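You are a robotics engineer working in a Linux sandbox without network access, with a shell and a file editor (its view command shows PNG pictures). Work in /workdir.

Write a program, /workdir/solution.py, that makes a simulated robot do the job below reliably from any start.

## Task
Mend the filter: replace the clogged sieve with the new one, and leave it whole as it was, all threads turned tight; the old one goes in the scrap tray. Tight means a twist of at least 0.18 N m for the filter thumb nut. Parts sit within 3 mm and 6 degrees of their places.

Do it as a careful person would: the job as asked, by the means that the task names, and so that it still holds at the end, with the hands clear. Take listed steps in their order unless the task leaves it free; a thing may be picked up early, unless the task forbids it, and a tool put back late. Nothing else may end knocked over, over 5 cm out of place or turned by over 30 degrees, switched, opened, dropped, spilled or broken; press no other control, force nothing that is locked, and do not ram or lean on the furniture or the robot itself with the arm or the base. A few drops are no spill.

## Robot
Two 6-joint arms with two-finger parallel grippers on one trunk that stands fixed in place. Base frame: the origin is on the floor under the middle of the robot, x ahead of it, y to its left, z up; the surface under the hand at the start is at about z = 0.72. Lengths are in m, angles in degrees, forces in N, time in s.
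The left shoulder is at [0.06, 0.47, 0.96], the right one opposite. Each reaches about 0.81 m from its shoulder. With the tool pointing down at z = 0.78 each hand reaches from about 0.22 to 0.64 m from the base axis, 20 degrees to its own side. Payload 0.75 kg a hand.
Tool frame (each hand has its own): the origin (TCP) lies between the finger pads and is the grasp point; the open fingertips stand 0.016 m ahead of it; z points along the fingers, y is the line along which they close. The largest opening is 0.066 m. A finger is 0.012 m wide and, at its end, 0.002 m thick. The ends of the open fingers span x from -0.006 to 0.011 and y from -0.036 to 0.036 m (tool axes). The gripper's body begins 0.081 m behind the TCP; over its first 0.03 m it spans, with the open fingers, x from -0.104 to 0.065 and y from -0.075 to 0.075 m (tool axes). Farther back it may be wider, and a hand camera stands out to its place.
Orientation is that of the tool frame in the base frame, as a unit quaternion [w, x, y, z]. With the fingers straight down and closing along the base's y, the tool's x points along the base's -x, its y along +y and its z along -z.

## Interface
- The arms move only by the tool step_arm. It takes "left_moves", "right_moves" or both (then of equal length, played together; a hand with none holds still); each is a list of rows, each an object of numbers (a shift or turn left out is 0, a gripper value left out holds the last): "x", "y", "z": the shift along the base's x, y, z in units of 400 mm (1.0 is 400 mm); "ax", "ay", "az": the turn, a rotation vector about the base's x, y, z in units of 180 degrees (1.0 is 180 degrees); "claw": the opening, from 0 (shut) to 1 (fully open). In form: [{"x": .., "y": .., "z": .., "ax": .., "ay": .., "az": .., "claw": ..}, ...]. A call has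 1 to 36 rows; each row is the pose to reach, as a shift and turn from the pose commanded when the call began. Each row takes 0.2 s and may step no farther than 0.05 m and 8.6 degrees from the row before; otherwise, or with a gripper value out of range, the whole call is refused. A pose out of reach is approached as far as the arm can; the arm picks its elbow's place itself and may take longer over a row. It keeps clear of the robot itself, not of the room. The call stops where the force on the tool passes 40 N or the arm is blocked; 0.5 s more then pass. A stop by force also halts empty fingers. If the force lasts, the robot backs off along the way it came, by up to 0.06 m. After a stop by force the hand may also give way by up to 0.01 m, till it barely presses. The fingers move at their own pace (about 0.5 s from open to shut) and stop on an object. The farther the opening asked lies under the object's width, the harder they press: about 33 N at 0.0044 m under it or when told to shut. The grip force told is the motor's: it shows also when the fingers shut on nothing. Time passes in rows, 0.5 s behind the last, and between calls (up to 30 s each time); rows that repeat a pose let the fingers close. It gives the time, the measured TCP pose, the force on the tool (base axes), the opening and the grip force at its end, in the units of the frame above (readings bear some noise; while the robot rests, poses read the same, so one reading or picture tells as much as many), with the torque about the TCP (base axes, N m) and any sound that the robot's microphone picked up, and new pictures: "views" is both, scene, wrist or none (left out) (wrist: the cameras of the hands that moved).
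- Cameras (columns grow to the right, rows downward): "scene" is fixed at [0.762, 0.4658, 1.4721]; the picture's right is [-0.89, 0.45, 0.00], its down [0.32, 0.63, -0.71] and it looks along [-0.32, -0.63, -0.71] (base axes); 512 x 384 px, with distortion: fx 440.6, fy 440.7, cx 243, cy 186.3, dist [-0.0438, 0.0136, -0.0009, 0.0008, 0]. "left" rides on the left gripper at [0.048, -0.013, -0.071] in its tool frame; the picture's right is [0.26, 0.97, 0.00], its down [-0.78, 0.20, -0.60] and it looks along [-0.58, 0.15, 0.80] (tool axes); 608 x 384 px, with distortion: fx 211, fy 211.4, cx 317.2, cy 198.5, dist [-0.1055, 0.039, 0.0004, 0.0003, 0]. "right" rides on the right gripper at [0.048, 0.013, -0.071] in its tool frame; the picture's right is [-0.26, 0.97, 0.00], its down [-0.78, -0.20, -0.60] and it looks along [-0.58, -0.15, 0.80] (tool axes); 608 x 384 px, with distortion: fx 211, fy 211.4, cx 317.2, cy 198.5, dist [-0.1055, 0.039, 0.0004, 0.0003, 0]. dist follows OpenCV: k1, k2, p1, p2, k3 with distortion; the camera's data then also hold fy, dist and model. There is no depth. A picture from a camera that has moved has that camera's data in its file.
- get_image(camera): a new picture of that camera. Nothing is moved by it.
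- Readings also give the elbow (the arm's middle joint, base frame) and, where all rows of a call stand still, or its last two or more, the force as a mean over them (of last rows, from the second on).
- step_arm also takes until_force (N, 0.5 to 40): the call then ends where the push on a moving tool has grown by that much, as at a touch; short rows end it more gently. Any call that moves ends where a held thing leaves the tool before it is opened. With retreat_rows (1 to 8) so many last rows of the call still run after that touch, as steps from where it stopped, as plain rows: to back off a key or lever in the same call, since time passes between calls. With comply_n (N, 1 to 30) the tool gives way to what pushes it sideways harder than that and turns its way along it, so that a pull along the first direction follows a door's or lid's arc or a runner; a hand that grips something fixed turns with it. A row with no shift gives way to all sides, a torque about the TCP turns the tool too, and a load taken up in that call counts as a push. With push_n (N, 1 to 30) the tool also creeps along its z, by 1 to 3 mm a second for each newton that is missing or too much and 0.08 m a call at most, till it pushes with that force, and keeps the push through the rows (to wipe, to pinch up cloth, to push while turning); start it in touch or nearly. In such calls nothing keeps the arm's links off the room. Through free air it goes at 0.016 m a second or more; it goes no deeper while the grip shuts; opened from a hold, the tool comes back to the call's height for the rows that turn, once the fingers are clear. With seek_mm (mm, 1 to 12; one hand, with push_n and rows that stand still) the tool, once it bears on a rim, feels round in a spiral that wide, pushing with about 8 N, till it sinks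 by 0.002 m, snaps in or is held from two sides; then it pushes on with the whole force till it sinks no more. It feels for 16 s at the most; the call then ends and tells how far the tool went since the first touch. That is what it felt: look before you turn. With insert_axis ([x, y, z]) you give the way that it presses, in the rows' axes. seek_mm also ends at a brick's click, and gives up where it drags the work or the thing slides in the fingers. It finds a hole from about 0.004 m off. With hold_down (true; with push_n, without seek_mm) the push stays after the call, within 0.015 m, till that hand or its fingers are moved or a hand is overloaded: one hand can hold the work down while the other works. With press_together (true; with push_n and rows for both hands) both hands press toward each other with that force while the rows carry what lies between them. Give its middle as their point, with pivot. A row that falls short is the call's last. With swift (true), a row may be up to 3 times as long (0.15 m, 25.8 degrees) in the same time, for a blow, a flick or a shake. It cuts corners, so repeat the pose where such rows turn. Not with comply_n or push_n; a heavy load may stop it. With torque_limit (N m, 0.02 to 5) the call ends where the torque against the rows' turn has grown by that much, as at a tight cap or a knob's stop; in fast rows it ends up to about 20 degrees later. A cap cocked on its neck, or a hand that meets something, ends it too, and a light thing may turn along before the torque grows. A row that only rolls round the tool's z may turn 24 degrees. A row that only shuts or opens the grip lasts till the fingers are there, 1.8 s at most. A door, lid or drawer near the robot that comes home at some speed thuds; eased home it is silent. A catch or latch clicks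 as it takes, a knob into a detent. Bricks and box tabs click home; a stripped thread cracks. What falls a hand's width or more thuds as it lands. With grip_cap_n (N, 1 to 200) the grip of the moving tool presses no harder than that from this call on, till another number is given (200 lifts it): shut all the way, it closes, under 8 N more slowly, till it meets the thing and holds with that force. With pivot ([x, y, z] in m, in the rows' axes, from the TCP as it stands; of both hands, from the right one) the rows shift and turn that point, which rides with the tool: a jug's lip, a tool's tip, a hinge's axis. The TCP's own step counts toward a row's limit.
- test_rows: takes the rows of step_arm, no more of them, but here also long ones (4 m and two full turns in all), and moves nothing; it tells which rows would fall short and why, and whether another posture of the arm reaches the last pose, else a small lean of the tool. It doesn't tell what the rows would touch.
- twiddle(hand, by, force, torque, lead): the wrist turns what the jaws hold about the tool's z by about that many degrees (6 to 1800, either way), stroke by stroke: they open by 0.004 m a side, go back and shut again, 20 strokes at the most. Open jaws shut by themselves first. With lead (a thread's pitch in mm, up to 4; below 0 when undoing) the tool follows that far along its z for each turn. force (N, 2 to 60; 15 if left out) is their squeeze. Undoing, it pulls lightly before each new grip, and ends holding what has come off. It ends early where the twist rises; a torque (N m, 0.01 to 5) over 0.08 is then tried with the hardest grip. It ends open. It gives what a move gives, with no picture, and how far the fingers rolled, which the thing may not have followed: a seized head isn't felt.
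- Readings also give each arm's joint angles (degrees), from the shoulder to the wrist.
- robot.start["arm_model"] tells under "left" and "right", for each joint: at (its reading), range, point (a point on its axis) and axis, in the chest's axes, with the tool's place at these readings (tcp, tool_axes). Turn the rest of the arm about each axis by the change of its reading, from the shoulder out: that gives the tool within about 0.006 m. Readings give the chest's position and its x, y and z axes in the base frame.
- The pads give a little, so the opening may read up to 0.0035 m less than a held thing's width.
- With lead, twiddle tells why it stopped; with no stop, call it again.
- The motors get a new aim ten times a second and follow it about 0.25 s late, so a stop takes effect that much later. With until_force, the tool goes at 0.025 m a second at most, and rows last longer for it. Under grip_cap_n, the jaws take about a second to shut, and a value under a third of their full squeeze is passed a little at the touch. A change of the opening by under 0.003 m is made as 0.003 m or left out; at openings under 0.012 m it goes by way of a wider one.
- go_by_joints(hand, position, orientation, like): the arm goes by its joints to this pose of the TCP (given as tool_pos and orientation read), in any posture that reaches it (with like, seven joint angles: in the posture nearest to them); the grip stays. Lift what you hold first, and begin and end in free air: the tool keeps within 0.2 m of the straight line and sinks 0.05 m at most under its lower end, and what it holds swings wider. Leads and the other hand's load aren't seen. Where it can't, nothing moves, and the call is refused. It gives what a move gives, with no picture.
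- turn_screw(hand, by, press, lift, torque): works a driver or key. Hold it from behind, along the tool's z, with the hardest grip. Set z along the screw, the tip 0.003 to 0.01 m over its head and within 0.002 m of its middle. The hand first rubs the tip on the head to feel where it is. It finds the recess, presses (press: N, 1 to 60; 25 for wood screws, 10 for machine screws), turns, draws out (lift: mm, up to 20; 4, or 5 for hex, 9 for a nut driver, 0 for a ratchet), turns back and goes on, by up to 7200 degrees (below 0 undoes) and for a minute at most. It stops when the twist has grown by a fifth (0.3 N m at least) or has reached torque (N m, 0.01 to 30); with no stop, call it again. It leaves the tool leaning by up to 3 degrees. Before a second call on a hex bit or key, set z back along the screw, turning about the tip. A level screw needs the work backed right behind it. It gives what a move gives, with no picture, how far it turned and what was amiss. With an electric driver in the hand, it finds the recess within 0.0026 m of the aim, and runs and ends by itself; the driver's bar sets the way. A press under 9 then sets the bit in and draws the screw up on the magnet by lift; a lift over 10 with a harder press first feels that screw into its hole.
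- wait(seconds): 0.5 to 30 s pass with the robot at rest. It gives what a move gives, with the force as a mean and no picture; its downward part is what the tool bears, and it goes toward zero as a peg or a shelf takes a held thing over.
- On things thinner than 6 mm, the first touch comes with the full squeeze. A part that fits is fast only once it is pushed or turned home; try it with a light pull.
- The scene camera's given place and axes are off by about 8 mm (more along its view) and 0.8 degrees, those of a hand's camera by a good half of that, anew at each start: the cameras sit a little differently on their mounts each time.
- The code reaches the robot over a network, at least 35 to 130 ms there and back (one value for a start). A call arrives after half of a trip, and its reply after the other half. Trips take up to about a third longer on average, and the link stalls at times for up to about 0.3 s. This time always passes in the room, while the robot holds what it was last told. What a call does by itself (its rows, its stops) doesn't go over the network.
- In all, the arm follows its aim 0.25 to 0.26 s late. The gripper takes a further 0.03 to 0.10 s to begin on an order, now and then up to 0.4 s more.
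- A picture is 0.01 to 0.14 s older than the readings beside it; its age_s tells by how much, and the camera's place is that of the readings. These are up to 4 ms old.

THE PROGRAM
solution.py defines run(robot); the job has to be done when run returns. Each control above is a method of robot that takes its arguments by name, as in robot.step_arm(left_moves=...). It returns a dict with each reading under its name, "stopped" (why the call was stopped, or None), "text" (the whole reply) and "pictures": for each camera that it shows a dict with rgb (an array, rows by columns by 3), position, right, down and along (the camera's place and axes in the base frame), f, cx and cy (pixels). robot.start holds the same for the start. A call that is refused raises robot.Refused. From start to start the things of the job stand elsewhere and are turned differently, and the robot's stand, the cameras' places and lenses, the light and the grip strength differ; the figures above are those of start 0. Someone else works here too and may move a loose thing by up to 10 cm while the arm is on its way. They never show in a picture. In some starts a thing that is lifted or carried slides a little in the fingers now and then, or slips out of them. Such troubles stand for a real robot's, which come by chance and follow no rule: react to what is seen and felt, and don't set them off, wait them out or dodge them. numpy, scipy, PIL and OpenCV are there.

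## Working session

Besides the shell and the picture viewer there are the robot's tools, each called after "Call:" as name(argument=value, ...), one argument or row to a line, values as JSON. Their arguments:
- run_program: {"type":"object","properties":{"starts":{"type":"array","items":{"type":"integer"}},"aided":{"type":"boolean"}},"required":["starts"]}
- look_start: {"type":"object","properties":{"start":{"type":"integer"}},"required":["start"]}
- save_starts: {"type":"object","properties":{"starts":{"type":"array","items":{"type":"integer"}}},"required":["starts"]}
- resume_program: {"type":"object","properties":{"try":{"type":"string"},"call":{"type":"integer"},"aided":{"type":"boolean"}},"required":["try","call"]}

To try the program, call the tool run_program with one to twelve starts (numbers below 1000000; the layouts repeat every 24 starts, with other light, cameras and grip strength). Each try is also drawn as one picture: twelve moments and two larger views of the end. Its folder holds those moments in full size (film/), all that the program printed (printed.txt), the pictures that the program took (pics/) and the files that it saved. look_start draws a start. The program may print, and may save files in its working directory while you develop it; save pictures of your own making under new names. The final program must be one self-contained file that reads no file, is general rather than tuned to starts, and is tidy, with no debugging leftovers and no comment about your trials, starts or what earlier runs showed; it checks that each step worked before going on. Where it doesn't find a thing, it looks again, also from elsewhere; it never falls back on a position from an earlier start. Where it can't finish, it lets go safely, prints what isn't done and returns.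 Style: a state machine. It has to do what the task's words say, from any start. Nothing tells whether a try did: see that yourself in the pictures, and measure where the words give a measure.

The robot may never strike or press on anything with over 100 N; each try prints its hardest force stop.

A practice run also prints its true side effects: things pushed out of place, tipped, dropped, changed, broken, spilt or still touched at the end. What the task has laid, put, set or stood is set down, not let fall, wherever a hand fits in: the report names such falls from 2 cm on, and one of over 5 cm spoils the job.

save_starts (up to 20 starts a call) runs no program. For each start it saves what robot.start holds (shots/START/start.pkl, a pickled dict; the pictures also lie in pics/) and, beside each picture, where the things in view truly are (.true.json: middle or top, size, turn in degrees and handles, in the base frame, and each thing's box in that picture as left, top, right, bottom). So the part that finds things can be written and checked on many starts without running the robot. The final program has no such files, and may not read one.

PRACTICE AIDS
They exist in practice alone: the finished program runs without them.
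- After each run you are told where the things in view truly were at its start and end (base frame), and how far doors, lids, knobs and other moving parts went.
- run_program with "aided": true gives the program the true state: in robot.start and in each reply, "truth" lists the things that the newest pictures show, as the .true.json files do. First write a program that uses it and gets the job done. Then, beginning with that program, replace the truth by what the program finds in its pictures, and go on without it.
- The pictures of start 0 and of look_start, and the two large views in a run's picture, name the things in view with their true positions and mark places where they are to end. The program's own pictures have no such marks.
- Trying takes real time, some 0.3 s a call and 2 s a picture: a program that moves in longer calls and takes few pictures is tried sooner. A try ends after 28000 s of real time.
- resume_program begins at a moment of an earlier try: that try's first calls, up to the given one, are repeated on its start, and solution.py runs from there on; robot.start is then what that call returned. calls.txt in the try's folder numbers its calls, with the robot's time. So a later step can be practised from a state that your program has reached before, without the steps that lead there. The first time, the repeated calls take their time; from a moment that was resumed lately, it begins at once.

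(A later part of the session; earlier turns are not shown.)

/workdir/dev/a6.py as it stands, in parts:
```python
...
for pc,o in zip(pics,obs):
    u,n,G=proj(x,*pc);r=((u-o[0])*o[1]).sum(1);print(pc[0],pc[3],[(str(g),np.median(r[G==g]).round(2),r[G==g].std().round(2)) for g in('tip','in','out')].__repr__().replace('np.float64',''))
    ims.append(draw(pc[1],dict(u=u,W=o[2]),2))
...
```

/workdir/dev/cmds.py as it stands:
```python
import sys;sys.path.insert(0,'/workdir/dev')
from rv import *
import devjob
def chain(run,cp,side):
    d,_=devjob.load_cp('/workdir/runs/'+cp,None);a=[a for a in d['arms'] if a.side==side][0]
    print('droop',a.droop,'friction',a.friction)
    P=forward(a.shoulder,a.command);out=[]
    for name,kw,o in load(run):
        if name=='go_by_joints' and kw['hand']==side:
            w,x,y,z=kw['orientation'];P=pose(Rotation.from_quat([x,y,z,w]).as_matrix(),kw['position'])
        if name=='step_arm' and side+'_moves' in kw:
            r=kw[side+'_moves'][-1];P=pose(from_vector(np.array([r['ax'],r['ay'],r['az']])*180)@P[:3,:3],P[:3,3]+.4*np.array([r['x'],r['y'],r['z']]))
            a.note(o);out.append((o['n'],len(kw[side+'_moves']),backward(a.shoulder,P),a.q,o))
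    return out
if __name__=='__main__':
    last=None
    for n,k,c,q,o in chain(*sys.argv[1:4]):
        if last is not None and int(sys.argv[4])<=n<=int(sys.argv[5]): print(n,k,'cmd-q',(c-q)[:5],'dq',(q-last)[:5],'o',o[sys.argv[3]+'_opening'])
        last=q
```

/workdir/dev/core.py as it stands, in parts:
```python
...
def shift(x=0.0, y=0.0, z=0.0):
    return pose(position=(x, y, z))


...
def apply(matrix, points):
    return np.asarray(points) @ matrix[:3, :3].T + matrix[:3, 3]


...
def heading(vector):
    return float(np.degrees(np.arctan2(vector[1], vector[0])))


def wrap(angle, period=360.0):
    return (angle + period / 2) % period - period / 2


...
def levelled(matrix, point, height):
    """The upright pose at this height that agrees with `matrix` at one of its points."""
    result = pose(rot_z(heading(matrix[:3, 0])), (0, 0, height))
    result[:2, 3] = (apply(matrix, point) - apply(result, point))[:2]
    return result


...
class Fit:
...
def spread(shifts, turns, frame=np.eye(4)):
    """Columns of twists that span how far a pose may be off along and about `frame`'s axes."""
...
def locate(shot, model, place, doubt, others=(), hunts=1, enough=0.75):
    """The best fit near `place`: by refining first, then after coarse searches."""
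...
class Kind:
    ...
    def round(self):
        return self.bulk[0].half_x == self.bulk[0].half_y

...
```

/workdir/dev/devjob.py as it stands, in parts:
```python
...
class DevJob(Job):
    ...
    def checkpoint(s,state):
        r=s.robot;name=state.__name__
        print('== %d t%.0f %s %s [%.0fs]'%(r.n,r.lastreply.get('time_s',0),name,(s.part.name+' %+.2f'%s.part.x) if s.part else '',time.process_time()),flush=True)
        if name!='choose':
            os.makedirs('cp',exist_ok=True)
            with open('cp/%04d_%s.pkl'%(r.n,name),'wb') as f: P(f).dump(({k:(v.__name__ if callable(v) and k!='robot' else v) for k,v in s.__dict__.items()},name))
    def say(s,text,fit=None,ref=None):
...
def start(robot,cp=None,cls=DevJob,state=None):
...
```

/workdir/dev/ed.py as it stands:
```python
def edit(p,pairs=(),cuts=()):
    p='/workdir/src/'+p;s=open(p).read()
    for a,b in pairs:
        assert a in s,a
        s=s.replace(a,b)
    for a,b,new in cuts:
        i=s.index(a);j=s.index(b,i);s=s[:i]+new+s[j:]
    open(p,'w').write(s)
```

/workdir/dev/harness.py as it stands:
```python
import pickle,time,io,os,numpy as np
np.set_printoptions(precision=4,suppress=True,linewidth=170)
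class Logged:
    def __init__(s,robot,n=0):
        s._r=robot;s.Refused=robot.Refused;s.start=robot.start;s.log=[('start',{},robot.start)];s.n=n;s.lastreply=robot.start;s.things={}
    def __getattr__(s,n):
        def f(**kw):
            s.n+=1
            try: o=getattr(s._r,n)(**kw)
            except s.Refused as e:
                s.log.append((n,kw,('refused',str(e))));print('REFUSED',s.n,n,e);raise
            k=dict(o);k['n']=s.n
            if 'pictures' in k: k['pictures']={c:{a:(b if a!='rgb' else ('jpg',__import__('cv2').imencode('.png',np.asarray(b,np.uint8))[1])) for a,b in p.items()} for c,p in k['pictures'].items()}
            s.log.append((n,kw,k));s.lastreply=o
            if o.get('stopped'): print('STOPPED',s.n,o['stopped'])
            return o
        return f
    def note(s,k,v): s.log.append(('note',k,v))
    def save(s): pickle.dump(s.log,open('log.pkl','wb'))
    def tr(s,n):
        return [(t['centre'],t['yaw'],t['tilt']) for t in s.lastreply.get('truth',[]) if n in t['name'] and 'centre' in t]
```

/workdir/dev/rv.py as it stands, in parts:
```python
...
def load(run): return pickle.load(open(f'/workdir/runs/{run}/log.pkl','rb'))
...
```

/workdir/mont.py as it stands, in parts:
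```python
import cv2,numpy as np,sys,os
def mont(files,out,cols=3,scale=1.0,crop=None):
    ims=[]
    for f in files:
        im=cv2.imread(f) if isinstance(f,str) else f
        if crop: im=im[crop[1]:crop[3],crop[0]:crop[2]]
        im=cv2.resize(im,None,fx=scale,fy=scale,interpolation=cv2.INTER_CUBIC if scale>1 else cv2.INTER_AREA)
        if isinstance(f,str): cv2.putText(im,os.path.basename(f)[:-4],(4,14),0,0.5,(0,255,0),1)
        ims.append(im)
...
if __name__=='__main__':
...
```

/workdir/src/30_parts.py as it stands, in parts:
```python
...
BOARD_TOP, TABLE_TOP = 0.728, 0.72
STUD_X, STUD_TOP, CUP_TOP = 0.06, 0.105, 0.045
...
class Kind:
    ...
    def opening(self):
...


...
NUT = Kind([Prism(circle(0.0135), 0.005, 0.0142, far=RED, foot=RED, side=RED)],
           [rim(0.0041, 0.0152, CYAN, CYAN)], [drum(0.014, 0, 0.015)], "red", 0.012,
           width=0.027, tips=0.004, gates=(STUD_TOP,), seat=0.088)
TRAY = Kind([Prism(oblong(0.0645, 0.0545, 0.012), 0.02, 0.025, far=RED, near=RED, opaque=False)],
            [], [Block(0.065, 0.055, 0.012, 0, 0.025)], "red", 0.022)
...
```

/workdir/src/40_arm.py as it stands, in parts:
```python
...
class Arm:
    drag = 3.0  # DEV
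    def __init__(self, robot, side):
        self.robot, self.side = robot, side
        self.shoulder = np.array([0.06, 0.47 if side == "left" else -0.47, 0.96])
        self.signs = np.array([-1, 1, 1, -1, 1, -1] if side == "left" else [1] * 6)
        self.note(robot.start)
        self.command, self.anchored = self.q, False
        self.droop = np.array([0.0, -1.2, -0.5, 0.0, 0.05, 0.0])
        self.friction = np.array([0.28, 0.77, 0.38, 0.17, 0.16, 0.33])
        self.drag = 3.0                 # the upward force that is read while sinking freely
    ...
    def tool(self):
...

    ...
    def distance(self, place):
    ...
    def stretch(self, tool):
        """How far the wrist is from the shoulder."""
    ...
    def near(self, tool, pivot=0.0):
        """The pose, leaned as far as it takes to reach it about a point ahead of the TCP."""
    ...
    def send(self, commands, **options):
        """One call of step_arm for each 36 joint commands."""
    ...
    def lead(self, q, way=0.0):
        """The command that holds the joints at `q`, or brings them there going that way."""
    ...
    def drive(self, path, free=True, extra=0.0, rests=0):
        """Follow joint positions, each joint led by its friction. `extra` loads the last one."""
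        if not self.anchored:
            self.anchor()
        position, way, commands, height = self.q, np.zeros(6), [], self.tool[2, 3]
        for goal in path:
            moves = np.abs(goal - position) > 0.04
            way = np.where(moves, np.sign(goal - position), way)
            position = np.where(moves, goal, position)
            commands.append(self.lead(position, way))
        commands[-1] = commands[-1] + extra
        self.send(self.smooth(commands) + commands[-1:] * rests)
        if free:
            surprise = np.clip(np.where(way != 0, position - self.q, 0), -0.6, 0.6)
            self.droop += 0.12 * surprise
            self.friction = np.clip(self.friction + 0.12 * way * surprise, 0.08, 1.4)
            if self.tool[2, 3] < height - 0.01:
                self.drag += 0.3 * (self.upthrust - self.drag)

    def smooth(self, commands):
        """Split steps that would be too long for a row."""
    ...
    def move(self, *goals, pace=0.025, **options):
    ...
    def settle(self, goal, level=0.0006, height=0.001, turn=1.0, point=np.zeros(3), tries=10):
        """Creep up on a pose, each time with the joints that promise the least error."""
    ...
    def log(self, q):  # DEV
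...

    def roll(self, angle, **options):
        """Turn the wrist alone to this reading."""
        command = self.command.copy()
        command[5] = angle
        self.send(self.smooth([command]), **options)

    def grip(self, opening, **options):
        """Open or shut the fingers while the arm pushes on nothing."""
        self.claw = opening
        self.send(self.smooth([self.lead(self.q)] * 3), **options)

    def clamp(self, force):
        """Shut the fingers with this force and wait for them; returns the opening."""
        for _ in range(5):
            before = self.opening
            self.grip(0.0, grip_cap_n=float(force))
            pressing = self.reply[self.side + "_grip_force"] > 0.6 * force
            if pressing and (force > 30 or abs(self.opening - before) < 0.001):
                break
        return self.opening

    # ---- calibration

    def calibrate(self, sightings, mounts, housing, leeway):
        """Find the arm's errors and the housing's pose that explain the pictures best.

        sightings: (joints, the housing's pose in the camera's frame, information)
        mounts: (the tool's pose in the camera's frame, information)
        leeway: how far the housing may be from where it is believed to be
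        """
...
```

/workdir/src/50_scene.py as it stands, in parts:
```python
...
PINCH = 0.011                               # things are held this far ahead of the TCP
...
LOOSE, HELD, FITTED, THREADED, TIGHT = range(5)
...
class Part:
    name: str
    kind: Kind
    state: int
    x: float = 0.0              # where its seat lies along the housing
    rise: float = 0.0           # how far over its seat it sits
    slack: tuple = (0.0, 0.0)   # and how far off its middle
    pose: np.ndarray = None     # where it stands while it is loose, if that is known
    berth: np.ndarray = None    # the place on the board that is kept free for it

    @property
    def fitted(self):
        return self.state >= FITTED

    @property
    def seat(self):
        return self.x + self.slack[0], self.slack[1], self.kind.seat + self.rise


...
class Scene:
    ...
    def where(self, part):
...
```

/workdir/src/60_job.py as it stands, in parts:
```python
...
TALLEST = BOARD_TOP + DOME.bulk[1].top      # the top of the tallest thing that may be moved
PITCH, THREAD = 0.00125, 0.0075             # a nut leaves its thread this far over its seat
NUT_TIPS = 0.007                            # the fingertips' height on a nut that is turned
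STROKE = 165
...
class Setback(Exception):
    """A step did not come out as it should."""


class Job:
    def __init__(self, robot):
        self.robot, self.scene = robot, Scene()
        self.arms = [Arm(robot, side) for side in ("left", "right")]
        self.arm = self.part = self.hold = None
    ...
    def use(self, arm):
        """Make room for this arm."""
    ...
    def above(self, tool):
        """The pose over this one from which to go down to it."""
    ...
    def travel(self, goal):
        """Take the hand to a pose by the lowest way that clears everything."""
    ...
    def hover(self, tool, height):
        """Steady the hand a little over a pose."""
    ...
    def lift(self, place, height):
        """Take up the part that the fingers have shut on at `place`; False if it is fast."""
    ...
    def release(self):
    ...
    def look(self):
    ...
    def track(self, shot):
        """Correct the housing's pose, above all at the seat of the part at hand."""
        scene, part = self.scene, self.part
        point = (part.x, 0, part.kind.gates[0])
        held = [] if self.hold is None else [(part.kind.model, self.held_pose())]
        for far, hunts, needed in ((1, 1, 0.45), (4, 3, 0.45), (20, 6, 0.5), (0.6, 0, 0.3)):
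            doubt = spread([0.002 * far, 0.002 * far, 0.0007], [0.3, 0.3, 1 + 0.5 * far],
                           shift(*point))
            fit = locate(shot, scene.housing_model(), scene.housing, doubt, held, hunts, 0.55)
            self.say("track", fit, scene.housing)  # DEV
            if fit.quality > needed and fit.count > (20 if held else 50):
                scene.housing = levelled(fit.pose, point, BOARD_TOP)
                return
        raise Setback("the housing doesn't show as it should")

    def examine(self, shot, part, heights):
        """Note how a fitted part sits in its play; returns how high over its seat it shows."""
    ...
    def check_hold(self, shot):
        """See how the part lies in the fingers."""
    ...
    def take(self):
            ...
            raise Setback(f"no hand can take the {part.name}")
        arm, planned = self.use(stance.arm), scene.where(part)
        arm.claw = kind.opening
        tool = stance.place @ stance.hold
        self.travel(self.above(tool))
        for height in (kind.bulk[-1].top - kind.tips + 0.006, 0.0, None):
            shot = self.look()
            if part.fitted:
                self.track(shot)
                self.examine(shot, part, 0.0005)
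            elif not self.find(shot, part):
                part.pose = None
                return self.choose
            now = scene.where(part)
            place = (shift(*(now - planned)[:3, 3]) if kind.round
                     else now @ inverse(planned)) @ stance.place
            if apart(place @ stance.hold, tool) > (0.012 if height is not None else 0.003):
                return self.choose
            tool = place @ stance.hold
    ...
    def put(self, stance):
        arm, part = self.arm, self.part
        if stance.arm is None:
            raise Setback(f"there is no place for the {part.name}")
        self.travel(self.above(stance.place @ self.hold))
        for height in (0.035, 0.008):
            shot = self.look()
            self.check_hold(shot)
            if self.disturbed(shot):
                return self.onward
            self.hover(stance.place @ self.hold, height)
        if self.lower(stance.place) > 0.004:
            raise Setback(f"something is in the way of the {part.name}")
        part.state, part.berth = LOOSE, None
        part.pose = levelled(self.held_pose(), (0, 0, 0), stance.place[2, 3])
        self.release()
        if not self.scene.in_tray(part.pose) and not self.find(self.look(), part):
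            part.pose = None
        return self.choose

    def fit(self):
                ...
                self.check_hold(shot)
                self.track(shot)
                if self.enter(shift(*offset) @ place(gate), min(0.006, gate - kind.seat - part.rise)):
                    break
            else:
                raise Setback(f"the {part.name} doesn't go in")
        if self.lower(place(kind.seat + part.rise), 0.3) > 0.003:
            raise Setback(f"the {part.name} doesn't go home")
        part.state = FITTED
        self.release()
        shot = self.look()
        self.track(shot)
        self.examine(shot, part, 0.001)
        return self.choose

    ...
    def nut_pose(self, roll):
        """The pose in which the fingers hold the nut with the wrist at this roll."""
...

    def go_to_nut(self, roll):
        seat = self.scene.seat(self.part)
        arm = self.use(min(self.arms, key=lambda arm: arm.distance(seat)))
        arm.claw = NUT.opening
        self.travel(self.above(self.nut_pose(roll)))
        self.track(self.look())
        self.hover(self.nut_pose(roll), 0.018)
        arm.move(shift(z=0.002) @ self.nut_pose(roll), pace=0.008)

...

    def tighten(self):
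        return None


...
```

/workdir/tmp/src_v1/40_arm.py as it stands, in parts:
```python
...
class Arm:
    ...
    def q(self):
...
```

```bash
cd /workdir && python3 - <<'E'
import sys;sys.path.insert(0,'dev')
from ed import edit
edit('40_arm.py',[("""        if free:
            surprise = np.clip(np.where(way != 0, position - self.q, 0), -0.6, 0.6)
            self.droop += 0.12 * surprise
            self.friction = np.clip(self.friction + 0.12 * way * surprise, 0.08, 1.4)
            if self.tool[2, 3] < height - 0.01:
                self.drag += 0.3 * (self.upthrust - self.drag)
""","""        if free:
            rate = 0.12 if self.stretch(self.tool) < 0.56 else np.array([1, 1, 0, 1, 0, 1]) * 0.08
            surprise = rate * np.clip(np.where(way != 0, position - self.q, 0), -0.6, 0.6)
            self.droop += surprise
            self.friction = np.clip(self.friction + way * surprise, 0.08, 1.4)
            if self.tool[2, 3] < height - 0.01:
                self.drag += 0.3 * (self.upthrust - self.drag)
"""),("    drag = 3.0  # DEV\n","")],
[("    def roll(self, angle","    # ---- calibration",'''    def roll(self, angle, **options):
        """Turn the wrist alone to this reading while the arm pushes on nothing."""
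        relaxed = self.lead(self.q)
        self.send(self.smooth([relaxed, np.r_[relaxed[:5], angle]]), **options)

    def grip(self, opening):
        """Set the fingers while the arm pushes on nothing."""
        self.claw = opening
        self.send(self.smooth([self.lead(self.q)] * 3))

    def clamp(self, force):
        """Shut the fingers with this force and wait for them; returns the opening."""
        self.claw = 0.0
        for _ in range(5):
            before = self.opening
            self.send([self.command] * 3, grip_cap_n=float(force))
            pressing = self.reply[self.side + "_grip_force"] > 0.6 * force
            if pressing and (force > 30 or abs(self.opening - before) < 0.001):
                break
        return self.opening

''')])
edit('50_scene.py',[("""    berth: np.ndarray = None ""","""    flats: float = 0.0          # a heading of the fingers in which they meet a nut's flats
    berth: np.ndarray = None """)])
edit('30_parts.py',[("""TRAY = Kind(""","""FLATS, FACET = 0.0255, 45                   # the nut is an octagon, this wide across its flats
PITCH, THREAD = 0.00125, 0.0075             # it leaves its thread this far over its seat
TRAY = Kind(""")])
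edit('60_job.py',[("""PITCH, THREAD = 0.00125, 0.0075             # a nut leaves its thread this far over its seat
""",""),
('''    """A step did not come out as it should."""
''','''    """A step did not come out as it should."""


def expect(condition, trouble):
    if not condition:
        raise Setback(trouble)
'''),
("""                scene.housing = levelled(fit.pose, point, BOARD_TOP)
                return
        raise Setback("the housing doesn't show as it should")
""","""                scene.housing = levelled(fit.pose, point, BOARD_TOP)
                return True
        return False
"""),
("""                self.track(shot)
                self.examine(shot, part, 0.0005)
            elif""","""                expect(self.track(shot), "the housing doesn't show")
                self.examine(shot, part, 0.0005)
            elif"""),
("""                self.check_hold(shot)
                self.track(shot)
""","""                self.check_hold(shot)
                expect(self.track(shot), "the housing doesn't show")
"""),
("""        part.state = FITTED
        self.release()""","""        part.state, part.flats = FITTED, heading(arm.tool[:3, 1])
        self.release()"""),
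],[("    def go_to_nut(self","    def tighten(self):",'''    def on_flats(self, way):
        """The roll from which a long stroke that way begins with the fingers on flats."""
        roll = -way * (STROKE - FACET / 2)
        return roll + wrap(heading(self.nut_pose(roll)[:3, 1]) - self.part.flats, FACET)

    def sight_nut(self):
        """See where the nut is, and with it the housing, and whether it is as high as reckoned."""
        scene, nut, shot, top = self.scene, self.part, self.look(), (0, 0, NUT.bulk[0].top)
        self.track(shot)
        nut.slack = 0.0, 0.0
        fit = locate(shot, NUT.model + NUT.holes, scene.seat(nut),
                     spread([0.004, 0.004, 0.003], [0.5, 0.5, 0.6], shift(*top)), hunts=3)
        self.say("nut %.1f" % (nut.rise * 1e3), fit, scene.seat(nut))  # DEV
        expect(fit.quality > 0.55 and fit.count > 30, "the nut doesn't show on its stud")
        x, y, z = apply(fit.pose, top) - apply(scene.seat(nut), top)
        scene.housing = shift(x, y) @ scene.housing
        nut.rise += z - np.clip(z, -0.0012, 0.0016)

    def go_to_nut(self, way):
        seat = self.scene.seat(self.part)
        arm = self.use(min(self.arms, key=lambda arm: arm.distance(seat)))
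        arm.claw = NUT.opening
        self.travel(self.above(self.nut_pose(self.on_flats(way))))
        self.sight_nut()
        self.hover(self.nut_pose(self.on_flats(way)), 0.016)
        arm.move(shift(z=0.003) @ self.nut_pose(self.on_flats(way)), pace=0.008)

    def grasp_nut(self, way, force):
        """Take the nut by two flats: held by its corners it would snap round and jolt the filter."""
        arm, nut = self.arm, self.part
        probe, last = 1, FACET
        for attempt in range(6):
            if arm.claw < NUT.opening:
                arm.grip(NUT.opening)
            arm.roll(self.on_flats(way))
            self.sight_nut()
            goal = self.nut_pose(arm.q[5])
            error = arm.settle(goal, 0.0007, 0.0018, 1.5, point=np.array([0, 0, PINCH]))
            if error > 2 and attempt < 5:
                continue
            expect(abs(arm.clamp(8) - NUT.width) < 0.004, "the fingers missed the nut")
            askew = np.interp(arm.opening - FLATS, (0.0002, 0.001, 0.0016, 0.002), (0, 6, 12, 19))
            self.say("grasped %.1f askew %.0f" % (error, askew), Fit(arm.tool, 0, 0, 0), goal)  # DEV
            if askew < 5 or attempt > 3:
                break
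            probe, last = probe if askew < last else -probe, askew
            nut.flats += probe * askew
        if force > 8:
            arm.clamp(force)

    def turn_nut(self, roll):
        arm, nut, before = self.arm, self.part, self.arm.q[5]
        arm.roll(roll)
        nut.rise = min(nut.rise - PITCH * (arm.q[5] - before) / 360, THREAD + PITCH)
        nut.flats = heading(arm.tool[:3, 1])
        self.say("rolled", Fit(arm.tool, 0, 0, 0), self.nut_pose(roll))  # DEV

    def leave_nut(self):
        self.arm.grip(NUT.opening)
        self.arm.move(self.arm.near(shift(z=0.03) @ self.arm.tool), pace=0.01)

    def unscrew(self):
        arm, nut = None, self.part
        self.go_to_nut(-1)
        for _ in range(14):
            self.grasp_nut(-1, 33 if nut.state == TIGHT else 8)
            if nut.state == TIGHT:
                self.turn_nut(self.arm.q[5] - FACET)
                self.arm.clamp(8)
                nut.state = THREADED
            self.turn_nut(-STROKE)
            if nut.rise > THREAD + 0.0003:
                nut.rise = THREAD
                self.arm.clamp(NUT.force)
                place = self.scene.seat(nut)
                if self.lift(place, BOARD_TOP + STUD_TOP + 0.008 - place[2, 3]):
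                    self.check_hold(self.look())
                    self.onward = self.set_down
                    return self.onward
        raise Setback("the nut doesn't come off")

    def screw_on(self):
        """Run a nut down to just over its seat, so that the bar stays level."""
        nut = self.part
        self.go_to_nut(1)
        for _ in range(14):
            self.grasp_nut(1, 8)
            self.turn_nut(min(STROKE, self.arm.q[5] + max(nut.rise - 0.0002, 0) / PITCH * 360))
            if nut.rise < 0.0004:
                nut.state = THREADED
                self.leave_nut()
                return self.choose
        raise Setback("the nut doesn't run down")

''')])
E
sed -i 's/arm, nut = None, self.part/nut = self.part/' src/60_job.py
./build.sh; cat > solution.py <<'E'
import sys;sys.path.insert(0,'/workdir/dev')
from devjob import *
class J(DevJob):
    def first(s):
        s.part.rise=THREAD
        for n in s.scene.nuts: n.rise=THREAD
        for a in s.arms: a.droop[[2,4]]=-.5,.05;a.friction[[2,4]]=.38,.16
        return s.screw_on
    def tighten(s):
        a=s.arm
        for s.part,force,lim in ((s.scene.nuts[1],14,.45),(s.scene.nuts[0],33,.45),(s.scene.nuts[1],33,1.5)):
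            s.checkpoint(s.tighten)
            s.go_to_nut(1);s.grasp_nut(1,force);roll=a.q[5];mz=0;a.roll(roll)
            while roll<STROKE-10:
                roll+=10 if mz<.22 else 2
                a.send([np.r_[a.command[:5],roll]]*2)
                mz=a.reply[a.side+'_moment'][2]
                s.say('roll %.0f lag %.2f g%.1f %s'%(roll,roll-a.q[5],a.reply[a.side+'_grip_force'],a.reply.get('sound') or ''))
                if mz>lim: break
                if mz>.22:
                    s.cnt=getattr(s,'cnt',0)+1
                    if s.cnt>30: break
            s.cnt=0;s.part.flats=heading(a.tool[:3,1])
            print('  ',[l for l in a.reply['text'].splitlines() if not l.startswith(('left','right','chest'))])
            s.leave_nut()
def run(robot): start(robot,cp='036_start3/cp/0610_screw_on.pkl',cls=J,state='first')
E
cat > dev/lg.sh <<'E'
#!/bin/bash
# lg.sh run [grep -v pattern] [width]
grep -v "${2:-^$}" /workdir/runs/$1/log.txt | sed 's/q0.00 n0//; s/[][,()]/ /g; s/thumb //' | tr -s ' ' | cut -c1-${3:-150}
E
chmod +x dev/lg.sh
```

```text
(no output)
```

Call:
resume_program(
  try="036_start3",
  call=610,
  aided=true,
)

```text
start 3: the program ran to its end; ended at 1236 s after 264 calls; force stops 0; side effects: sf nut0 is still touched; picture: runs/039_start3/film.png
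truly, at the start (base frame, m): filter housing middle [0.508, 0.137, 0.78], turned -99.0 degrees; new sieve middle [0.408, 0.401, 0.755], turned -83.0 degrees; baffle ring middle [0.497, 0.139, 0.775], turned -99.0 degrees; filter dome middle [0.497, 0.139, 0.782], turned -99.0 degrees; clamp bar middle [0.497, 0.139, 0.81], turned -99.0 degrees; filter thumb nut middle [0.506, 0.198, 0.823], turned -99.0 degrees; filter thumb nut middle [0.487, 0.08, 0.823], turned -99.0 degrees; scrap tray top [0.485, -0.048, 0.732], turned -83.0 degrees; filter service board middle [0.438, 0.162, 0.724], turned -83.0 degrees; scrap tray middle [0.485, -0.048, 0.74], turned -83.0 degrees
truly, at the end (base frame, m): filter housing middle [0.507, 0.136, 0.78], turned -103.0 degrees; baffle ring middle [0.497, 0.139, 0.775], turned -102.0 degrees; filter dome middle [0.497, 0.139, 0.782], turned -102.0 degrees; clamp bar middle [0.497, 0.139, 0.81], turned -103.0 degrees; filter thumb nut middle [0.51, 0.197, 0.823], turned 141.0 degrees; filter thumb nut middle [0.483, 0.08, 0.824], turned 29.0 degrees; clogged sieve middle [0.463, -0.018, 0.759], turned -121.0 degrees; scrap tray top [0.485, -0.049, 0.732], turned -83.0 degrees; filter service board middle [0.438, 0.162, 0.724], turned -83.0 degrees; filter leaflet middle [0.751, 0.289, 0.853], turned -90.0 degrees; scrap tray middle [0.485, -0.049, 0.74], turned -83.0 degrees; cassette set-up board middle [0.66, 0.16, 0.525], turned -90.0 degrees
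STOPPED 874 stopped in row 2 (left hand): the held thing left the tool; the commanded pose is now the measured one
Setback: stopped in row 2 (left hand): the held thing left the tool; the commanded pose is now the measured one
== 874 t1236 recover thumb nut +0.06 [5s]
```

```bash
cd /workdir; dev/lg.sh 039_start3 "track\|sink\|choose" 140
```

```text
== 610 t850 first nut -0.06 1s 
== 610 t850 screw_on nut -0.06 1s 
 612 l nut 7.5 q0.92 n66 -0.4 0.4 1.5 | -0.0 0.0 -0.0 o45.1 F -11.1 10.7 -1.7 Mz -0.11 0.483 0.08 0.831 164.0 0 
 616 l nut 7.5 q0.94 n66 -0.4 -0.0 1.7 | -0.1 0.0 -0.0 o45.1 F -5.5 5.7 -2.8 Mz -0.04 0.483 0.08 0.831 164.0 0 
 621 l grasped 0.1 askew 2 1.0 0.1 1.7 | -0.0 0.3 0.1 o25.9 F -7.7 6.1 -0.7 Mz 0.0 0.483 0.08 0.831 164.0 0 
 622 l rolled 0.6 -0.6 -2.6 | 0.0 -0.0 -1.1 o25.5 F 5.7 -5.7 0.3 Mz 0.08 0.483 0.079 0.834 -138.0 0 
 625 l nut 6.6 q0.90 n66 -0.4 -0.1 2.0 | -0.1 0.0 -0.0 o44.4 F 6.3 -5.5 -0.4 Mz -0.06 0.483 0.08 0.831 -138.0 0 
 630 l grasped 0.6 askew 0 1.0 0.4 -1.1 | -0.3 -0.7 0.2 o25.5 F 6.8 -5.1 4.2 Mz -0.05 0.483 0.08 0.831 -138.0 0 
 631 l rolled 0.9 0.2 -2.2 | 0.3 -0.7 -0.8 o25.5 F 13.3 -10.5 1.8 Mz 0.08 0.483 0.08 0.83 -93.0 0 
 634 l nut 5.9 q0.90 n66 -0.3 -0.0 1.4 | -0.2 0.0 -0.0 o44.4 F 12.4 -11.6 -0.1 Mz -0.08 0.483 0.08 0.83 -93.0 0 
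 646 l grasped 1.7 askew 0 -0.0 0.4 0.5 | -0.5 -1.2 -0.0 o25.5 F -0.9 1.5 2.1 Mz -0.06 0.483 0.08 0.83 -93.0 0 
 647 l rolled -0.3 0.0 -0.3 | 0.6 -1.5 -0.7 o25.5 F -7.3 6.3 -4.8 Mz 0.08 0.483 0.08 0.829 -48.0 0 
 650 l nut 4.8 q0.90 n66 -0.1 0.0 1.0 | -0.1 0.0 -0.0 o45.5 F 6.7 -6.4 -1.2 Mz -0.11 0.483 0.08 0.829 -48.0 0 
 662 l nut 4.8 q0.88 n66 -0.3 -0.1 1.7 | -0.1 0.0 -0.0 o45.5 F -9.4 9.0 -2.8 Mz -0.09 0.483 0.08 0.829 -48.0 0 
 666 l grasped 1.0 askew 0 1.4 0.4 -5.7 | -0.2 -0.7 -0.1 o25.5 F -0.2 0.8 0.1 Mz 0.02 0.483 0.08 0.829 -48.0 0 
 667 l rolled 1.0 -0.2 -7.0 | 0.5 -0.7 -0.7 o25.5 F 9.1 -8.9 0.3 Mz 0.11 0.483 0.08 0.828 -3.0 0 
 670 l nut 3.8 q0.87 n66 -0.1 0.1 1.2 | -0.0 0.0 -0.0 o45.5 F 10.6 -9.3 0.4 Mz -0.09 0.483 0.08 0.828 -3.0 0 
 675 l grasped 0.9 askew 0 1.9 -0.0 0.8 | -0.6 -0.8 0.2 o25.5 F 10.3 -10.2 4.9 Mz 0.0 0.483 0.08 0.828 -3.0 0 
 676 l rolled 2.0 -0.2 -0.5 | 0.5 -1.1 -0.9 o25.5 F -4.4 4.7 -7.5 Mz 0.07 0.483 0.08 0.827 42.0 0 
 679 l nut 2.7 q0.85 n66 -0.0 0.1 0.7 | -0.1 0.0 0.0 o45.5 F 4.3 -3.2 -1.8 Mz -0.1 0.483 0.08 0.827 42.0 0 
 691 l grasped 1.0 askew 0 -0.3 1.1 1.4 | -0.7 -1.7 0.2 o25.5 F -11.7 11.3 -0.4 Mz -0.08 0.482 0.08 0.827 42.0 0 
 692 l rolled -0.8 0.6 0.2 | 0.8 -1.7 -0.5 o25.5 F -8.6 7.0 0.0 Mz 0.11 0.482 0.08 0.825 86.0 0 
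 695 l nut 1.6 q0.80 n66 -0.1 0.1 1.1 | -0.1 0.0 -0.0 o45.5 F 14.5 -12.2 -1.5 Mz -0.07 0.482 0.08 0.825 86.0 0 
 706 l grasped 0.8 askew 0 -0.2 -0.1 -1.8 | -0.3 -1.0 -0.3 o25.5 F 2.6 -2.8 -0.6 Mz -0.01 0.482 0.08 0.825 86.0 0 
 707 l rolled -0.0 -0.2 -2.6 | 0.7 -1.1 -0.3 o25.5 F -12.6 11.7 -5.9 Mz 0.17 0.482 0.08 0.824 132.0 0 
 710 l nut 0.6 q0.89 n66 -0.3 -0.1 1.4 | -0.0 -0.0 -0.0 o45.5 F 1.9 -1.7 -0.3 Mz -0.07 0.482 0.08 0.824 131.0 0 
 713 l grasped 0.7 askew 0 -0.4 0.2 -0.7 | -0.3 -1.3 -0.1 o25.5 F -2.6 1.0 0.0 Mz 0.0 0.482 0.08 0.824 131.0 0 
 714 l rolled 0.3 0.3 -1.0 | -1.4 0.7 -0.9 o25.5 F -9.0 7.9 -3.8 Mz 0.1 0.482 0.08 0.824 31.0 0 
== 716 t1003 take nut +0.06 2s 
 718 l recognise nut q0.86 n66 0.3 1.0 -0.6 | 0.0 -0.0 -0.0 o45.5 F 8.1 -3.9 -3.6 Mz 0.12 0.419 0.318 0.735 -134.0 0 
 720 l recognise nut q0.94 n66 -0.4 -0.8 -0.4 | 0.0 0.0 0.1 o45.5 F -0.9 -0.2 3.7 Mz 0.08 0.419 0.318 0.735 -134.0 0 
 723 l recognise nut q0.90 n66 0.3 -0.2 -0.3 | 0.0 -0.0 -0.1 o45.5 F -5.4 2.7 3.8 Mz -0.02 0.419 0.318 0.735 -134.0 0 
 725 l pull 9.6 o26.2 F 6.7 -3.8 -6.0 Mz 0.01 0.421 0.319 0.745 -134.0 0 
 727 l hold q0.90 n44 0.2 -0.1 0.0 | 0.0 -0.1 -0.0 o26.2 F 8.0 -3.5 -5.4 Mz 0.13 0.42 0.319 0.756 -134.0 1 
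== 727 t0 fit nut +0.06 2s 
 731 l hold q0.92 n43 1.3 -0.0 0.7 | 0.0 -0.1 -0.0 o25.2 F 0.2 0.0 3.8 Mz -0.04 0.509 0.195 0.845 -137.0 1 
 734 l over gate 0.1 -0.2 1.6 | 0.2 0.7 0.1 o25.2 F 1.3 0.2 -5.4 Mz -0.09 0.508 0.196 0.841 -138.0 1 
 739 l in gate -1.2 -0.7 0.1 | 0.1 0.3 -0.0 o25.2 F 7.7 -4.4 5.4 Mz 0.01 0.507 0.197 0.84 -138.0 1 
 741 l hold q0.90 n43 -0.1 0.0 0.1 | 0.0 -0.1 -0.0 o25.2 F 1.6 -1.0 -5.1 Mz 0.08 0.507 0.196 0.846 -138.0 0 
 745 l over gate 0.2 -0.1 2.0 | 0.3 0.1 0.2 o25.2 F 7.0 -3.7 -4.5 Mz -0.06 0.508 0.196 0.842 -138.0 1 
 754 l in gate -1.7 -0.6 -8.8 | 0.1 0.6 -0.3 o24.8 F 2.0 -2.6 5.9 Mz 0.05 0.506 0.197 0.831 -140.0 0 
 755 l rests 0.7 o24.8 F -3.0 2.4 6.6 Mz 0.03 0.506 0.197 0.831 -140.0 0 
 758 l examine nut q0.91 n66 -0.0 0.4 0.2 | 0.1 -0.0 0.0 o45.1 F 0.6 -0.4 -5.4 Mz -0.03 0.506 0.197 0.831 -140.0 0 
== 758 t0 screw_on nut +0.06 3s 
 760 l nut 7.5 q0.89 n66 -0.0 0.5 -0.3 | -0.0 0.1 0.0 o45.1 F 0.6 -0.5 -3.9 Mz -0.1 0.506 0.197 0.831 -140.0 0 
 765 l nut 7.5 q0.88 n66 -0.2 0.3 0.1 | -0.1 0.1 0.0 o45.1 F 7.1 -3.9 -2.3 Mz -0.04 0.506 0.197 0.831 -140.0 0 
 768 l grasped 0.8 askew 2 -0.8 -0.1 1.8 | -0.2 -0.4 0.0 o25.9 F -8.6 5.5 0.3 Mz 0.07 0.506 0.197 0.831 -140.0 0 
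 769 l rolled -0.3 -0.4 1.1 | 0.4 -0.5 -0.7 o25.5 F -3.9 2.8 -2.9 Mz 0.15 0.506 0.197 0.83 -80.0 0 
 772 l nut 6.5 q0.88 n66 -0.1 0.4 -0.0 | -0.1 0.1 0.0 o44.8 F -5.9 3.5 -1.4 Mz -0.1 0.506 0.197 0.83 -81.0 0 
 774 l grasped 1.0 askew 0 0.6 -0.0 0.1 | 0.1 -0.4 -0.5 o25.5 F 3.0 -2.3 0.6 Mz -0.04 0.506 0.197 0.83 -81.0 0 
 775 l rolled 0.4 -0.1 -0.1 | 0.5 -0.2 -0.6 o25.5 F -3.7 2.7 0.4 Mz 0.09 0.506 0.197 0.829 -36.0 0 
 778 l nut 5.4 q0.89 n66 -0.1 0.4 -0.5 | -0.1 0.1 0.0 o44.4 F 4.7 -1.9 -0.3 Mz -0.06 0.506 0.197 0.829 -36.0 0 
 784 l grasped 0.5 askew 0 -0.5 -0.1 2.1 | -0.1 -0.8 0.2 o25.5 F -6.8 3.7 2.7 Mz 0.02 0.506 0.197 0.829 -37.0 0 
 785 l rolled -0.4 -0.2 1.3 | 0.6 -0.6 -0.7 o25.5 F -6.1 4.1 -3.6 Mz 0.15 0.506 0.197 0.828 9.0 0 
 788 l nut 4.3 q0.88 n66 -0.1 0.4 -0.2 | -0.1 0.1 0.0 o45.5 F -7.4 4.5 -1.8 Mz -0.07 0.506 0.197 0.828 9.0 0 
 792 l grasped 0.9 askew 0 -0.4 0.1 3.4 | -0.2 -1.4 -0.1 o25.5 F -2.6 2.5 2.2 Mz -0.04 0.506 0.197 0.828 8.0 0 
 793 l rolled -0.4 0.1 2.8 | 0.8 -1.1 -0.6 o25.5 F -0.3 0.6 -1.5 Mz 0.12 0.506 0.197 0.827 53.0 0 
 796 l nut 3.2 q0.84 n66 -0.2 0.5 -0.4 | -0.1 0.1 0.0 o45.5 F 3.6 -1.4 -1.2 Mz -0.1 0.506 0.197 0.827 53.0 0 
 799 l grasped 0.8 askew 0 1.2 -0.1 -3.2 | -0.0 -0.7 -0.2 o25.5 F -0.1 -0.9 0.2 Mz -0.03 0.506 0.197 0.827 53.0 0 
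 800 l rolled 0.7 -0.3 -3.5 | 0.5 -0.7 -0.8 o25.5 F -3.6 0.5 0.1 Mz 0.13 0.506 0.197 0.825 99.0 0 
 803 l nut 2.1 q0.82 n66 -0.2 0.4 0.1 | -0.1 -0.0 -0.0 o45.5 F -4.5 3.1 -0.8 Mz -0.06 0.506 0.197 0.825 99.0 0 
 809 l grasped 0.8 askew 0 0.2 -0.2 -0.3 | -0.5 -1.0 -0.1 o25.5 F 5.0 -3.9 -0.4 Mz 0.02 0.506 0.197 0.825 99.0 0 
 810 l rolled 0.6 -0.7 -1.2 | 0.3 -1.0 -1.2 o25.5 F 1.2 -0.7 -3.9 Mz 0.13 0.506 0.197 0.824 144.0 0 
 813 l nut 1.0 q0.90 n66 -0.2 0.2 -0.1 | -0.0 0.1 0.0 o45.5 F 4.2 -2.0 -1.4 Mz -0.09 0.506 0.197 0.824 144.0 0 
 815 l grasped 0.8 askew 0 -0.4 0.0 -1.6 | -0.7 -1.1 -0.3 o25.5 F -0.4 -0.1 -0.1 Mz 0.02 0.506 0.197 0.824 144.0 0 
 816 l rolled 0.2 -0.4 -2.1 | 1.3 0.3 -0.9 o25.5 F -1.8 1.2 0.6 Mz 0.06 0.506 0.197 0.824 -85.0 0 
== 818 t1169 tighten nut -0.06 4s 
== 818 t1169 tighten nut +0.06 4s 
 820 l nut 0.2 q0.86 n66 -0.0 0.3 -0.3 | -0.0 0.0 -0.0 o45.5 F 13.8 -7.7 -0.5 Mz -0.07 0.506 0.197 0.824 -85.0 0 
 824 l nut 0.2 q0.86 n66 -0.2 0.4 -0.4 | 0.0 0.0 -0.0 o45.5 F -5.4 3.4 -1.2 Mz -0.02 0.506 0.197 0.824 -85.0 0 
 833 l grasped 0.7 askew 0 -1.2 0.1 0.9 | -0.0 -0.2 0.0 o25.5 F -8.7 5.4 0.8 Mz 0.06 0.506 0.197 0.824 -85.0 0 
 836 l roll -138 lag 0.60 g12.8 o25.2 F 1.2 -0.5 -0.4 Mz 0.14 0.506 0.197 0.824 -95.0 0 
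 837 l roll -128 lag 0.60 g12.5 o25.2 F -0.3 -0.8 -2.1 Mz 0.1 0.506 0.197 0.824 -105.0 0 
 838 l roll -118 lag 0.60 g13.2 o25.2 F 5.2 -2.7 0.0 Mz 0.13 0.506 0.197 0.823 -115.0 0 
 839 l roll -108 lag 0.60 g12.9 o25.2 F 1.1 -0.3 -0.9 Mz 0.06 0.506 0.197 0.823 -125.0 0 
 840 l roll -98 lag 0.20 g12.8 o25.2 F -4.2 2.4 -2.8 Mz 0.14 0.506 0.197 0.823 -135.0 0 
 841 l roll -88 lag 0.80 g12.5 o25.2 F 5.2 -3.2 -1.7 Mz 0.15 0.506 0.197 0.823 -144.0 0 
 842 l roll -78 lag 0.30 g13.0 o25.2 F -2.4 1.6 -2.9 Mz 0.1 0.506 0.197 0.823 -155.0 0 
 843 l roll -68 lag 0.30 g12.3 o25.2 F -5.0 2.2 -2.6 Mz 0.11 0.506 0.197 0.823 -165.0 0 
 844 l roll -58 lag 0.20 g12.7 o25.2 F -4.5 2.7 -4.4 Mz 0.12 0.506 0.197 0.823 -175.0 0 
 845 l roll -48 lag 0.70 g13.0 o25.2 F 5.4 -2.8 0.3 Mz 0.18 0.506 0.197 0.823 176.0 0 
 846 l roll -38 lag 0.70 g12.1 o25.2 F -4.6 3.6 -4.7 Mz 0.24 0.506 0.197 0.823 166.0 0 
 847 l roll -36 lag 0.80 g12.6 o25.2 F -5.9 3.3 -4.7 Mz 0.25 0.506 0.197 0.823 164.0 0 
 848 l roll -34 lag 0.80 g13.4 o25.2 F -5.8 4.1 -4.6 Mz 0.26 0.506 0.197 0.823 162.0 0 
 849 l roll -32 lag 0.60 g13.1 o25.2 F 3.6 -3.4 -3.1 Mz 0.23 0.506 0.197 0.823 161.0 0 
 850 l roll -30 lag 0.70 g12.7 o25.5 F -6.9 2.8 -5.5 Mz 0.33 0.506 0.197 0.823 159.0 0 
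 851 l roll -28 lag 1.00 g13.1 o25.5 F 3.3 -3.1 -3.1 Mz 0.36 0.506 0.197 0.823 158.0 0 
 852 l roll -26 lag 1.10 g12.7 o25.5 F -9.1 4.7 -5.6 Mz 0.35 0.506 0.197 0.823 157.0 0 
 853 l roll -24 lag 1.00 g13.6 o25.5 F -2.3 -0.5 -3.7 Mz 0.33 0.506 0.197 0.823 156.0 0 
 854 l roll -22 lag 0.80 g14.0 o25.5 F -5.7 1.8 -4.8 Mz 0.31 0.506 0.197 0.823 155.0 0 
 855 l roll -20 lag 1.10 g14.5 o25.9 F -2.4 0.6 -1.9 Mz 0.36 0.506 0.197 0.823 154.0 0 
 856 l roll -18 lag 0.80 g14.7 o25.9 F -1.6 0.0 -2.6 Mz 0.27 0.506 0.197 0.823 153.0 0 
 857 l roll -16 lag 1.00 g15.5 o26.2 F 7.7 -4.9 0.0 Mz 0.36 0.506 0.197 0.823 152.0 0 
 858 l roll -14 lag 1.10 g15.9 o26.2 F 3.1 -2.8 1.1 Mz 0.31 0.506 0.197 0.823 152.0 0 
 859 l roll -12 lag 0.90 g16.2 o26.2 F 7.9 -5.1 2.0 Mz 0.33 0.506 0.197 0.823 151.0 0 
 860 l roll -10 lag 0.90 g16.5 o26.2 F 8.1 -5.1 0.2 Mz 0.28 0.506 0.197 0.823 150.0 0 
 861 l roll -8 lag 0.80 g13.3 o26.6 F 8.7 -5.7 1.4 Mz 0.26 0.506 0.197 0.823 149.0 0 
 862 l roll -6 lag 0.90 g14.0 o26.6 F 6.7 -5.1 0.2 Mz 0.31 0.506 0.197 0.823 148.0 0 
 863 l roll -4 lag 0.90 g14.2 o26.9 F 2.8 -2.5 -0.8 Mz 0.33 0.506 0.197 0.823 147.0 0 
 864 l roll -2 lag 0.90 g14.4 o26.9 F 0.6 -0.7 -0.4 Mz 0.36 0.506 0.197 0.823 147.0 0 
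 865 l roll 0 lag 0.80 g14.4 o26.9 F -0.4 -0.3 -0.8 Mz 0.25 0.506 0.197 0.823 146.0 0 
 866 l roll 2 lag 0.80 g14.1 o26.9 F -1.9 0.7 -1.6 Mz 0.29 0.506 0.197 0.823 146.0 0 
 867 l roll 4 lag 0.70 g14.4 o26.9 F -6.4 3.5 -0.2 Mz 0.18 0.506 0.197 0.823 145.0 0 
 868 l roll 14 lag 0.70 g12.0 o25.5 F 3.3 -1.9 3.0 Mz 0.18 0.506 0.197 0.823 145.0 0 
 869 l roll 24 lag 0.60 g13.1 o24.8 F -6.5 5.2 2.2 Mz 0.15 0.507 0.197 0.823 144.0 0 
 870 l roll 34 lag 0.70 g13.4 o24.1 F -7.6 5.4 -2.0 Mz 0.32 0.51 0.197 0.823 141.0 0 
 871 l roll 36 lag 0.60 g11.1 o23.8 F -4.5 5.0 -0.5 Mz 0.19 0.51 0.197 0.823 141.0 0 
 872 l roll 46 lag 0.90 g11.7 o21.0 F -2.3 3.3 0.9 Mz 0.18 0.51 0.197 0.823 141.0 0 
 873 l roll 56 lag 0.50 g13.6 o19.2 F -3.1 4.9 1.7 Mz 0.18 0.51 0.197 0.823 141.0 0 
STOPPED 874 stopped in row 2 left hand : the held thing left the tool; the commanded pose is now the measured one
Setback: stopped in row 2 left hand : the held thing left the tool; the commanded pose is now the measured one
== 874 t1236 recover nut +0.06 5s 
```

```bash
cd /workdir && python3 dev/cmds.py 039_start3 036_start3/cp/0610_screw_on.pkl left 651 692 | sed 's/[][]/ /g' | tr -s ' ' | awk '{printf "%s %s lag %.2f %.2f %.2f dq %.2f %.2f %.2f o %s\n",$1,$2,$5,$6,$8,$11,$12,$14,$16}'; cat > tmp/r.py <<'E'
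import sys;sys.path.insert(0,'/workdir/dev')
from rv import *
L=[e for e in load('039_start3') if e[0] in('step_arm','get_image')]
print([(b[2]['n'],(1e3*(np.array(b[2]['left_tool_pos'])-a[2]['left_tool_pos'])).round(1)[2]) for a,b in zip(L,L[1:]) if b[0]=='get_image' and 'left_tool_pos' in b[2]])
E
python3 tmp/r.py | sed 's/np.float64//g; s/[(),]//g'
cat > solution.py <<'E'
import sys;sys.path.insert(0,'/workdir/dev')
from devjob import *
class J(DevJob):
    def tighten(s):
        a=s.arm
        for s.part,force,lim in ((s.scene.nuts[1],33,.47),(s.scene.nuts[0],33,.47),(s.scene.nuts[1],33,1.5)):
            s.checkpoint(s.tighten)
            s.go_to_nut(1);s.grasp_nut(1,force);roll=a.q[5];mz=0;a.roll(roll);o=a.opening
            while roll<STROKE-10:
                roll+=10 if mz<.22 else 4
                a.send([np.r_[a.command[:5],roll]]*2)
                mz=a.reply[a.side+'_moment'][2]
                s.say('roll %.0f lag %.2f g%.1f %s'%(roll,roll-a.q[5],a.reply[a.side+'_grip_force'],a.reply.get('sound') or ''))
                if mz>lim or a.opening>o+.0012: break
            s.part.flats=heading(a.tool[:3,1])
            print('  ',[l for l in a.reply['text'].splitlines() if not l.startswith(('left','right','chest'))])
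            s.leave_nut()
def run(robot): start(robot,cp='039_start3/cp/0818_tighten.pkl',cls=J)
E
```

```text
droop -0.0455 lag 0.04 -0.42 0.00 dq 0.50 0.14 0.28 o 
651 1 lag -1.78 0.39 -0.15 dq 0.03 -0.01 -0.33 o 0.0455
652 1 lag -1.75 0.27 -0.21 dq -0.00 0.07 0.26 o 0.0455
653 1 lag -1.72 0.03 -0.01 dq -0.02 0.23 -0.35 o 0.0455
654 1 lag -1.75 0.22 -0.45 dq -0.00 -0.10 0.50 o 0.0455
655 1 lag -1.72 0.29 -0.16 dq -0.03 -0.11 -0.39 o 0.0455
656 1 lag -1.77 0.28 -0.43 dq 0.02 -0.00 0.48 o 0.0455
657 1 lag -1.74 0.11 -0.05 dq -0.01 0.19 -0.60 o 0.0455
658 1 lag -1.72 -0.04 0.14 dq -0.03 0.20 -0.09 o 0.0455
659 1 lag -1.77 -0.47 0.06 dq 0.02 -0.03 0.35 o 0.0455
660 1 lag -1.73 -0.41 0.25 dq -0.02 -0.09 -0.48 o 0.0455
661 2 lag -1.74 0.26 -0.60 dq -0.00 -0.76 0.65 o 0.0455
663 1 lag -1.77 -0.19 0.16 dq 0.02 1.03 -0.79 o 0.0455
664 1 lag -2.69 -0.33 -0.10 dq -0.07 -0.17 0.52 o 0.0455
665 3 lag -1.94 -0.88 0.41 dq -0.75 0.55 -0.51 o 0.0255
666 3 lag -1.94 -0.88 0.41 dq 0.00 0.00 0.00 o 0.0255
667 16 lag -1.88 -0.20 -0.22 dq 0.14 -0.30 0.27 o 0.0255
668 3 lag -1.75 -0.36 -0.11 dq 0.00 -0.14 0.16 o 0.0455
669 16 lag -1.71 -0.04 0.08 dq -0.03 -0.46 -0.03 o 0.0455
671 1 lag -1.74 0.31 -0.07 dq -0.00 1.57 -1.44 o 0.0455
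672 1 lag -1.73 0.31 -0.26 dq -0.01 0.00 0.31 o 0.0455
673 1 lag -1.19 0.14 -0.49 dq 0.64 -0.64 0.54 o 0.0455
674 3 lag -1.32 0.39 -0.32 dq 0.12 -0.25 -0.17 o 0.0255
675 3 lag -1.32 0.39 -0.32 dq 0.00 0.00 0.00 o 0.0255
676 16 lag -2.10 0.16 -0.47 dq 0.32 -0.66 0.52 o 0.0255
677 3 lag -1.92 -0.13 -0.12 dq 0.14 -0.37 0.17 o 0.0455
678 16 lag -1.77 -0.24 -0.04 dq -0.01 -0.26 0.09 o 0.0455
680 1 lag -2.76 0.36 -0.22 dq -0.06 0.23 0.27 o 0.0455
681 1 lag -1.74 -0.10 0.09 dq -0.04 0.37 -0.41 o 0.0455
682 1 lag -1.80 -0.40 0.06 dq 0.02 -0.10 0.39 o 0.0455
683 1 lag -0.77 -0.32 0.17 dq -0.02 -0.18 -0.36 o 0.0455
684 1 lag -1.77 0.17 -0.01 dq -0.00 0.17 0.06 o 0.0455
685 1 lag -1.77 0.12 0.04 dq -0.00 0.01 0.01 o 0.0455
686 1 lag -1.76 0.08 0.06 dq -0.02 0.03 -0.01 o 0.0455
687 1 lag -1.80 0.15 0.01 dq 0.02 -0.04 0.04 o 0.0455
688 1 lag -1.77 0.07 0.01 dq -0.01 0.03 0.04 o 0.0455
689 1 lag -1.75 -0.18 0.22 dq -0.03 0.23 -0.17 o 0.0455
690 3 lag -1.75 -0.48 0.12 dq 0.00 0.29 0.09 o 0.0255
691 3 lag -1.77 -0.44 0.07 dq 0.02 -0.04 0.06 o 0.0255
692 16 lag -1.93 -0.19 -0.16 dq 0.15 -0.31 0.21 o 0.0255
[]
```

Call:
resume_program(
  try="039_start3",
  call=818,
  aided=true,
)

```text
start 3: the program ran to its end; ended at 1280 s after 90 calls; force stops 0; side effects: none; picture: runs/040_start3/film.png
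truly, at the start (base frame, m): filter housing middle [0.508, 0.137, 0.78], turned -99.0 degrees; new sieve middle [0.408, 0.401, 0.755], turned -83.0 degrees; baffle ring middle [0.497, 0.139, 0.775], turned -99.0 degrees; filter dome middle [0.497, 0.139, 0.782], turned -99.0 degrees; clamp bar middle [0.497, 0.139, 0.81], turned -99.0 degrees; filter thumb nut middle [0.506, 0.198, 0.823], turned -99.0 degrees; filter thumb nut middle [0.487, 0.08, 0.823], turned -99.0 degrees; scrap tray top [0.485, -0.048, 0.732], turned -83.0 degrees; filter service board middle [0.438, 0.162, 0.724], turned -83.0 degrees; scrap tray middle [0.485, -0.048, 0.74], turned -83.0 degrees
truly, at the end (base frame, m): filter housing middle [0.505, 0.136, 0.78], turned -101.0 degrees; baffle ring middle [0.495, 0.139, 0.775], turned -100.0 degrees; filter dome middle [0.495, 0.138, 0.782], turned -100.0 degrees; clamp bar middle [0.494, 0.138, 0.81], turned -102.0 degrees; filter thumb nut middle [0.506, 0.197, 0.823], turned 144.0 degrees; filter thumb nut middle [0.483, 0.08, 0.824], turned -96.0 degrees; clogged sieve middle [0.463, -0.018, 0.759], turned -121.0 degrees; scrap tray top [0.485, -0.049, 0.732], turned -83.0 degrees; filter service board middle [0.438, 0.162, 0.724], turned -83.0 degrees; scrap tray middle [0.485, -0.049, 0.74], turned -83.0 degrees; filter leaflet middle [0.751, 0.289, 0.853], turned -90.0 degrees; cassette set-up board middle [0.66, 0.16, 0.525], turned -90.0 degrees
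STOPPED 908 stopped in row 2 (left hand): the held thing left the tool; the commanded pose is now the measured one
Setback: stopped in row 2 (left hand): the held thing left the tool; the commanded pose is now the measured one
== 908 t1280 recover thumb nut +0.06 [2s]
```

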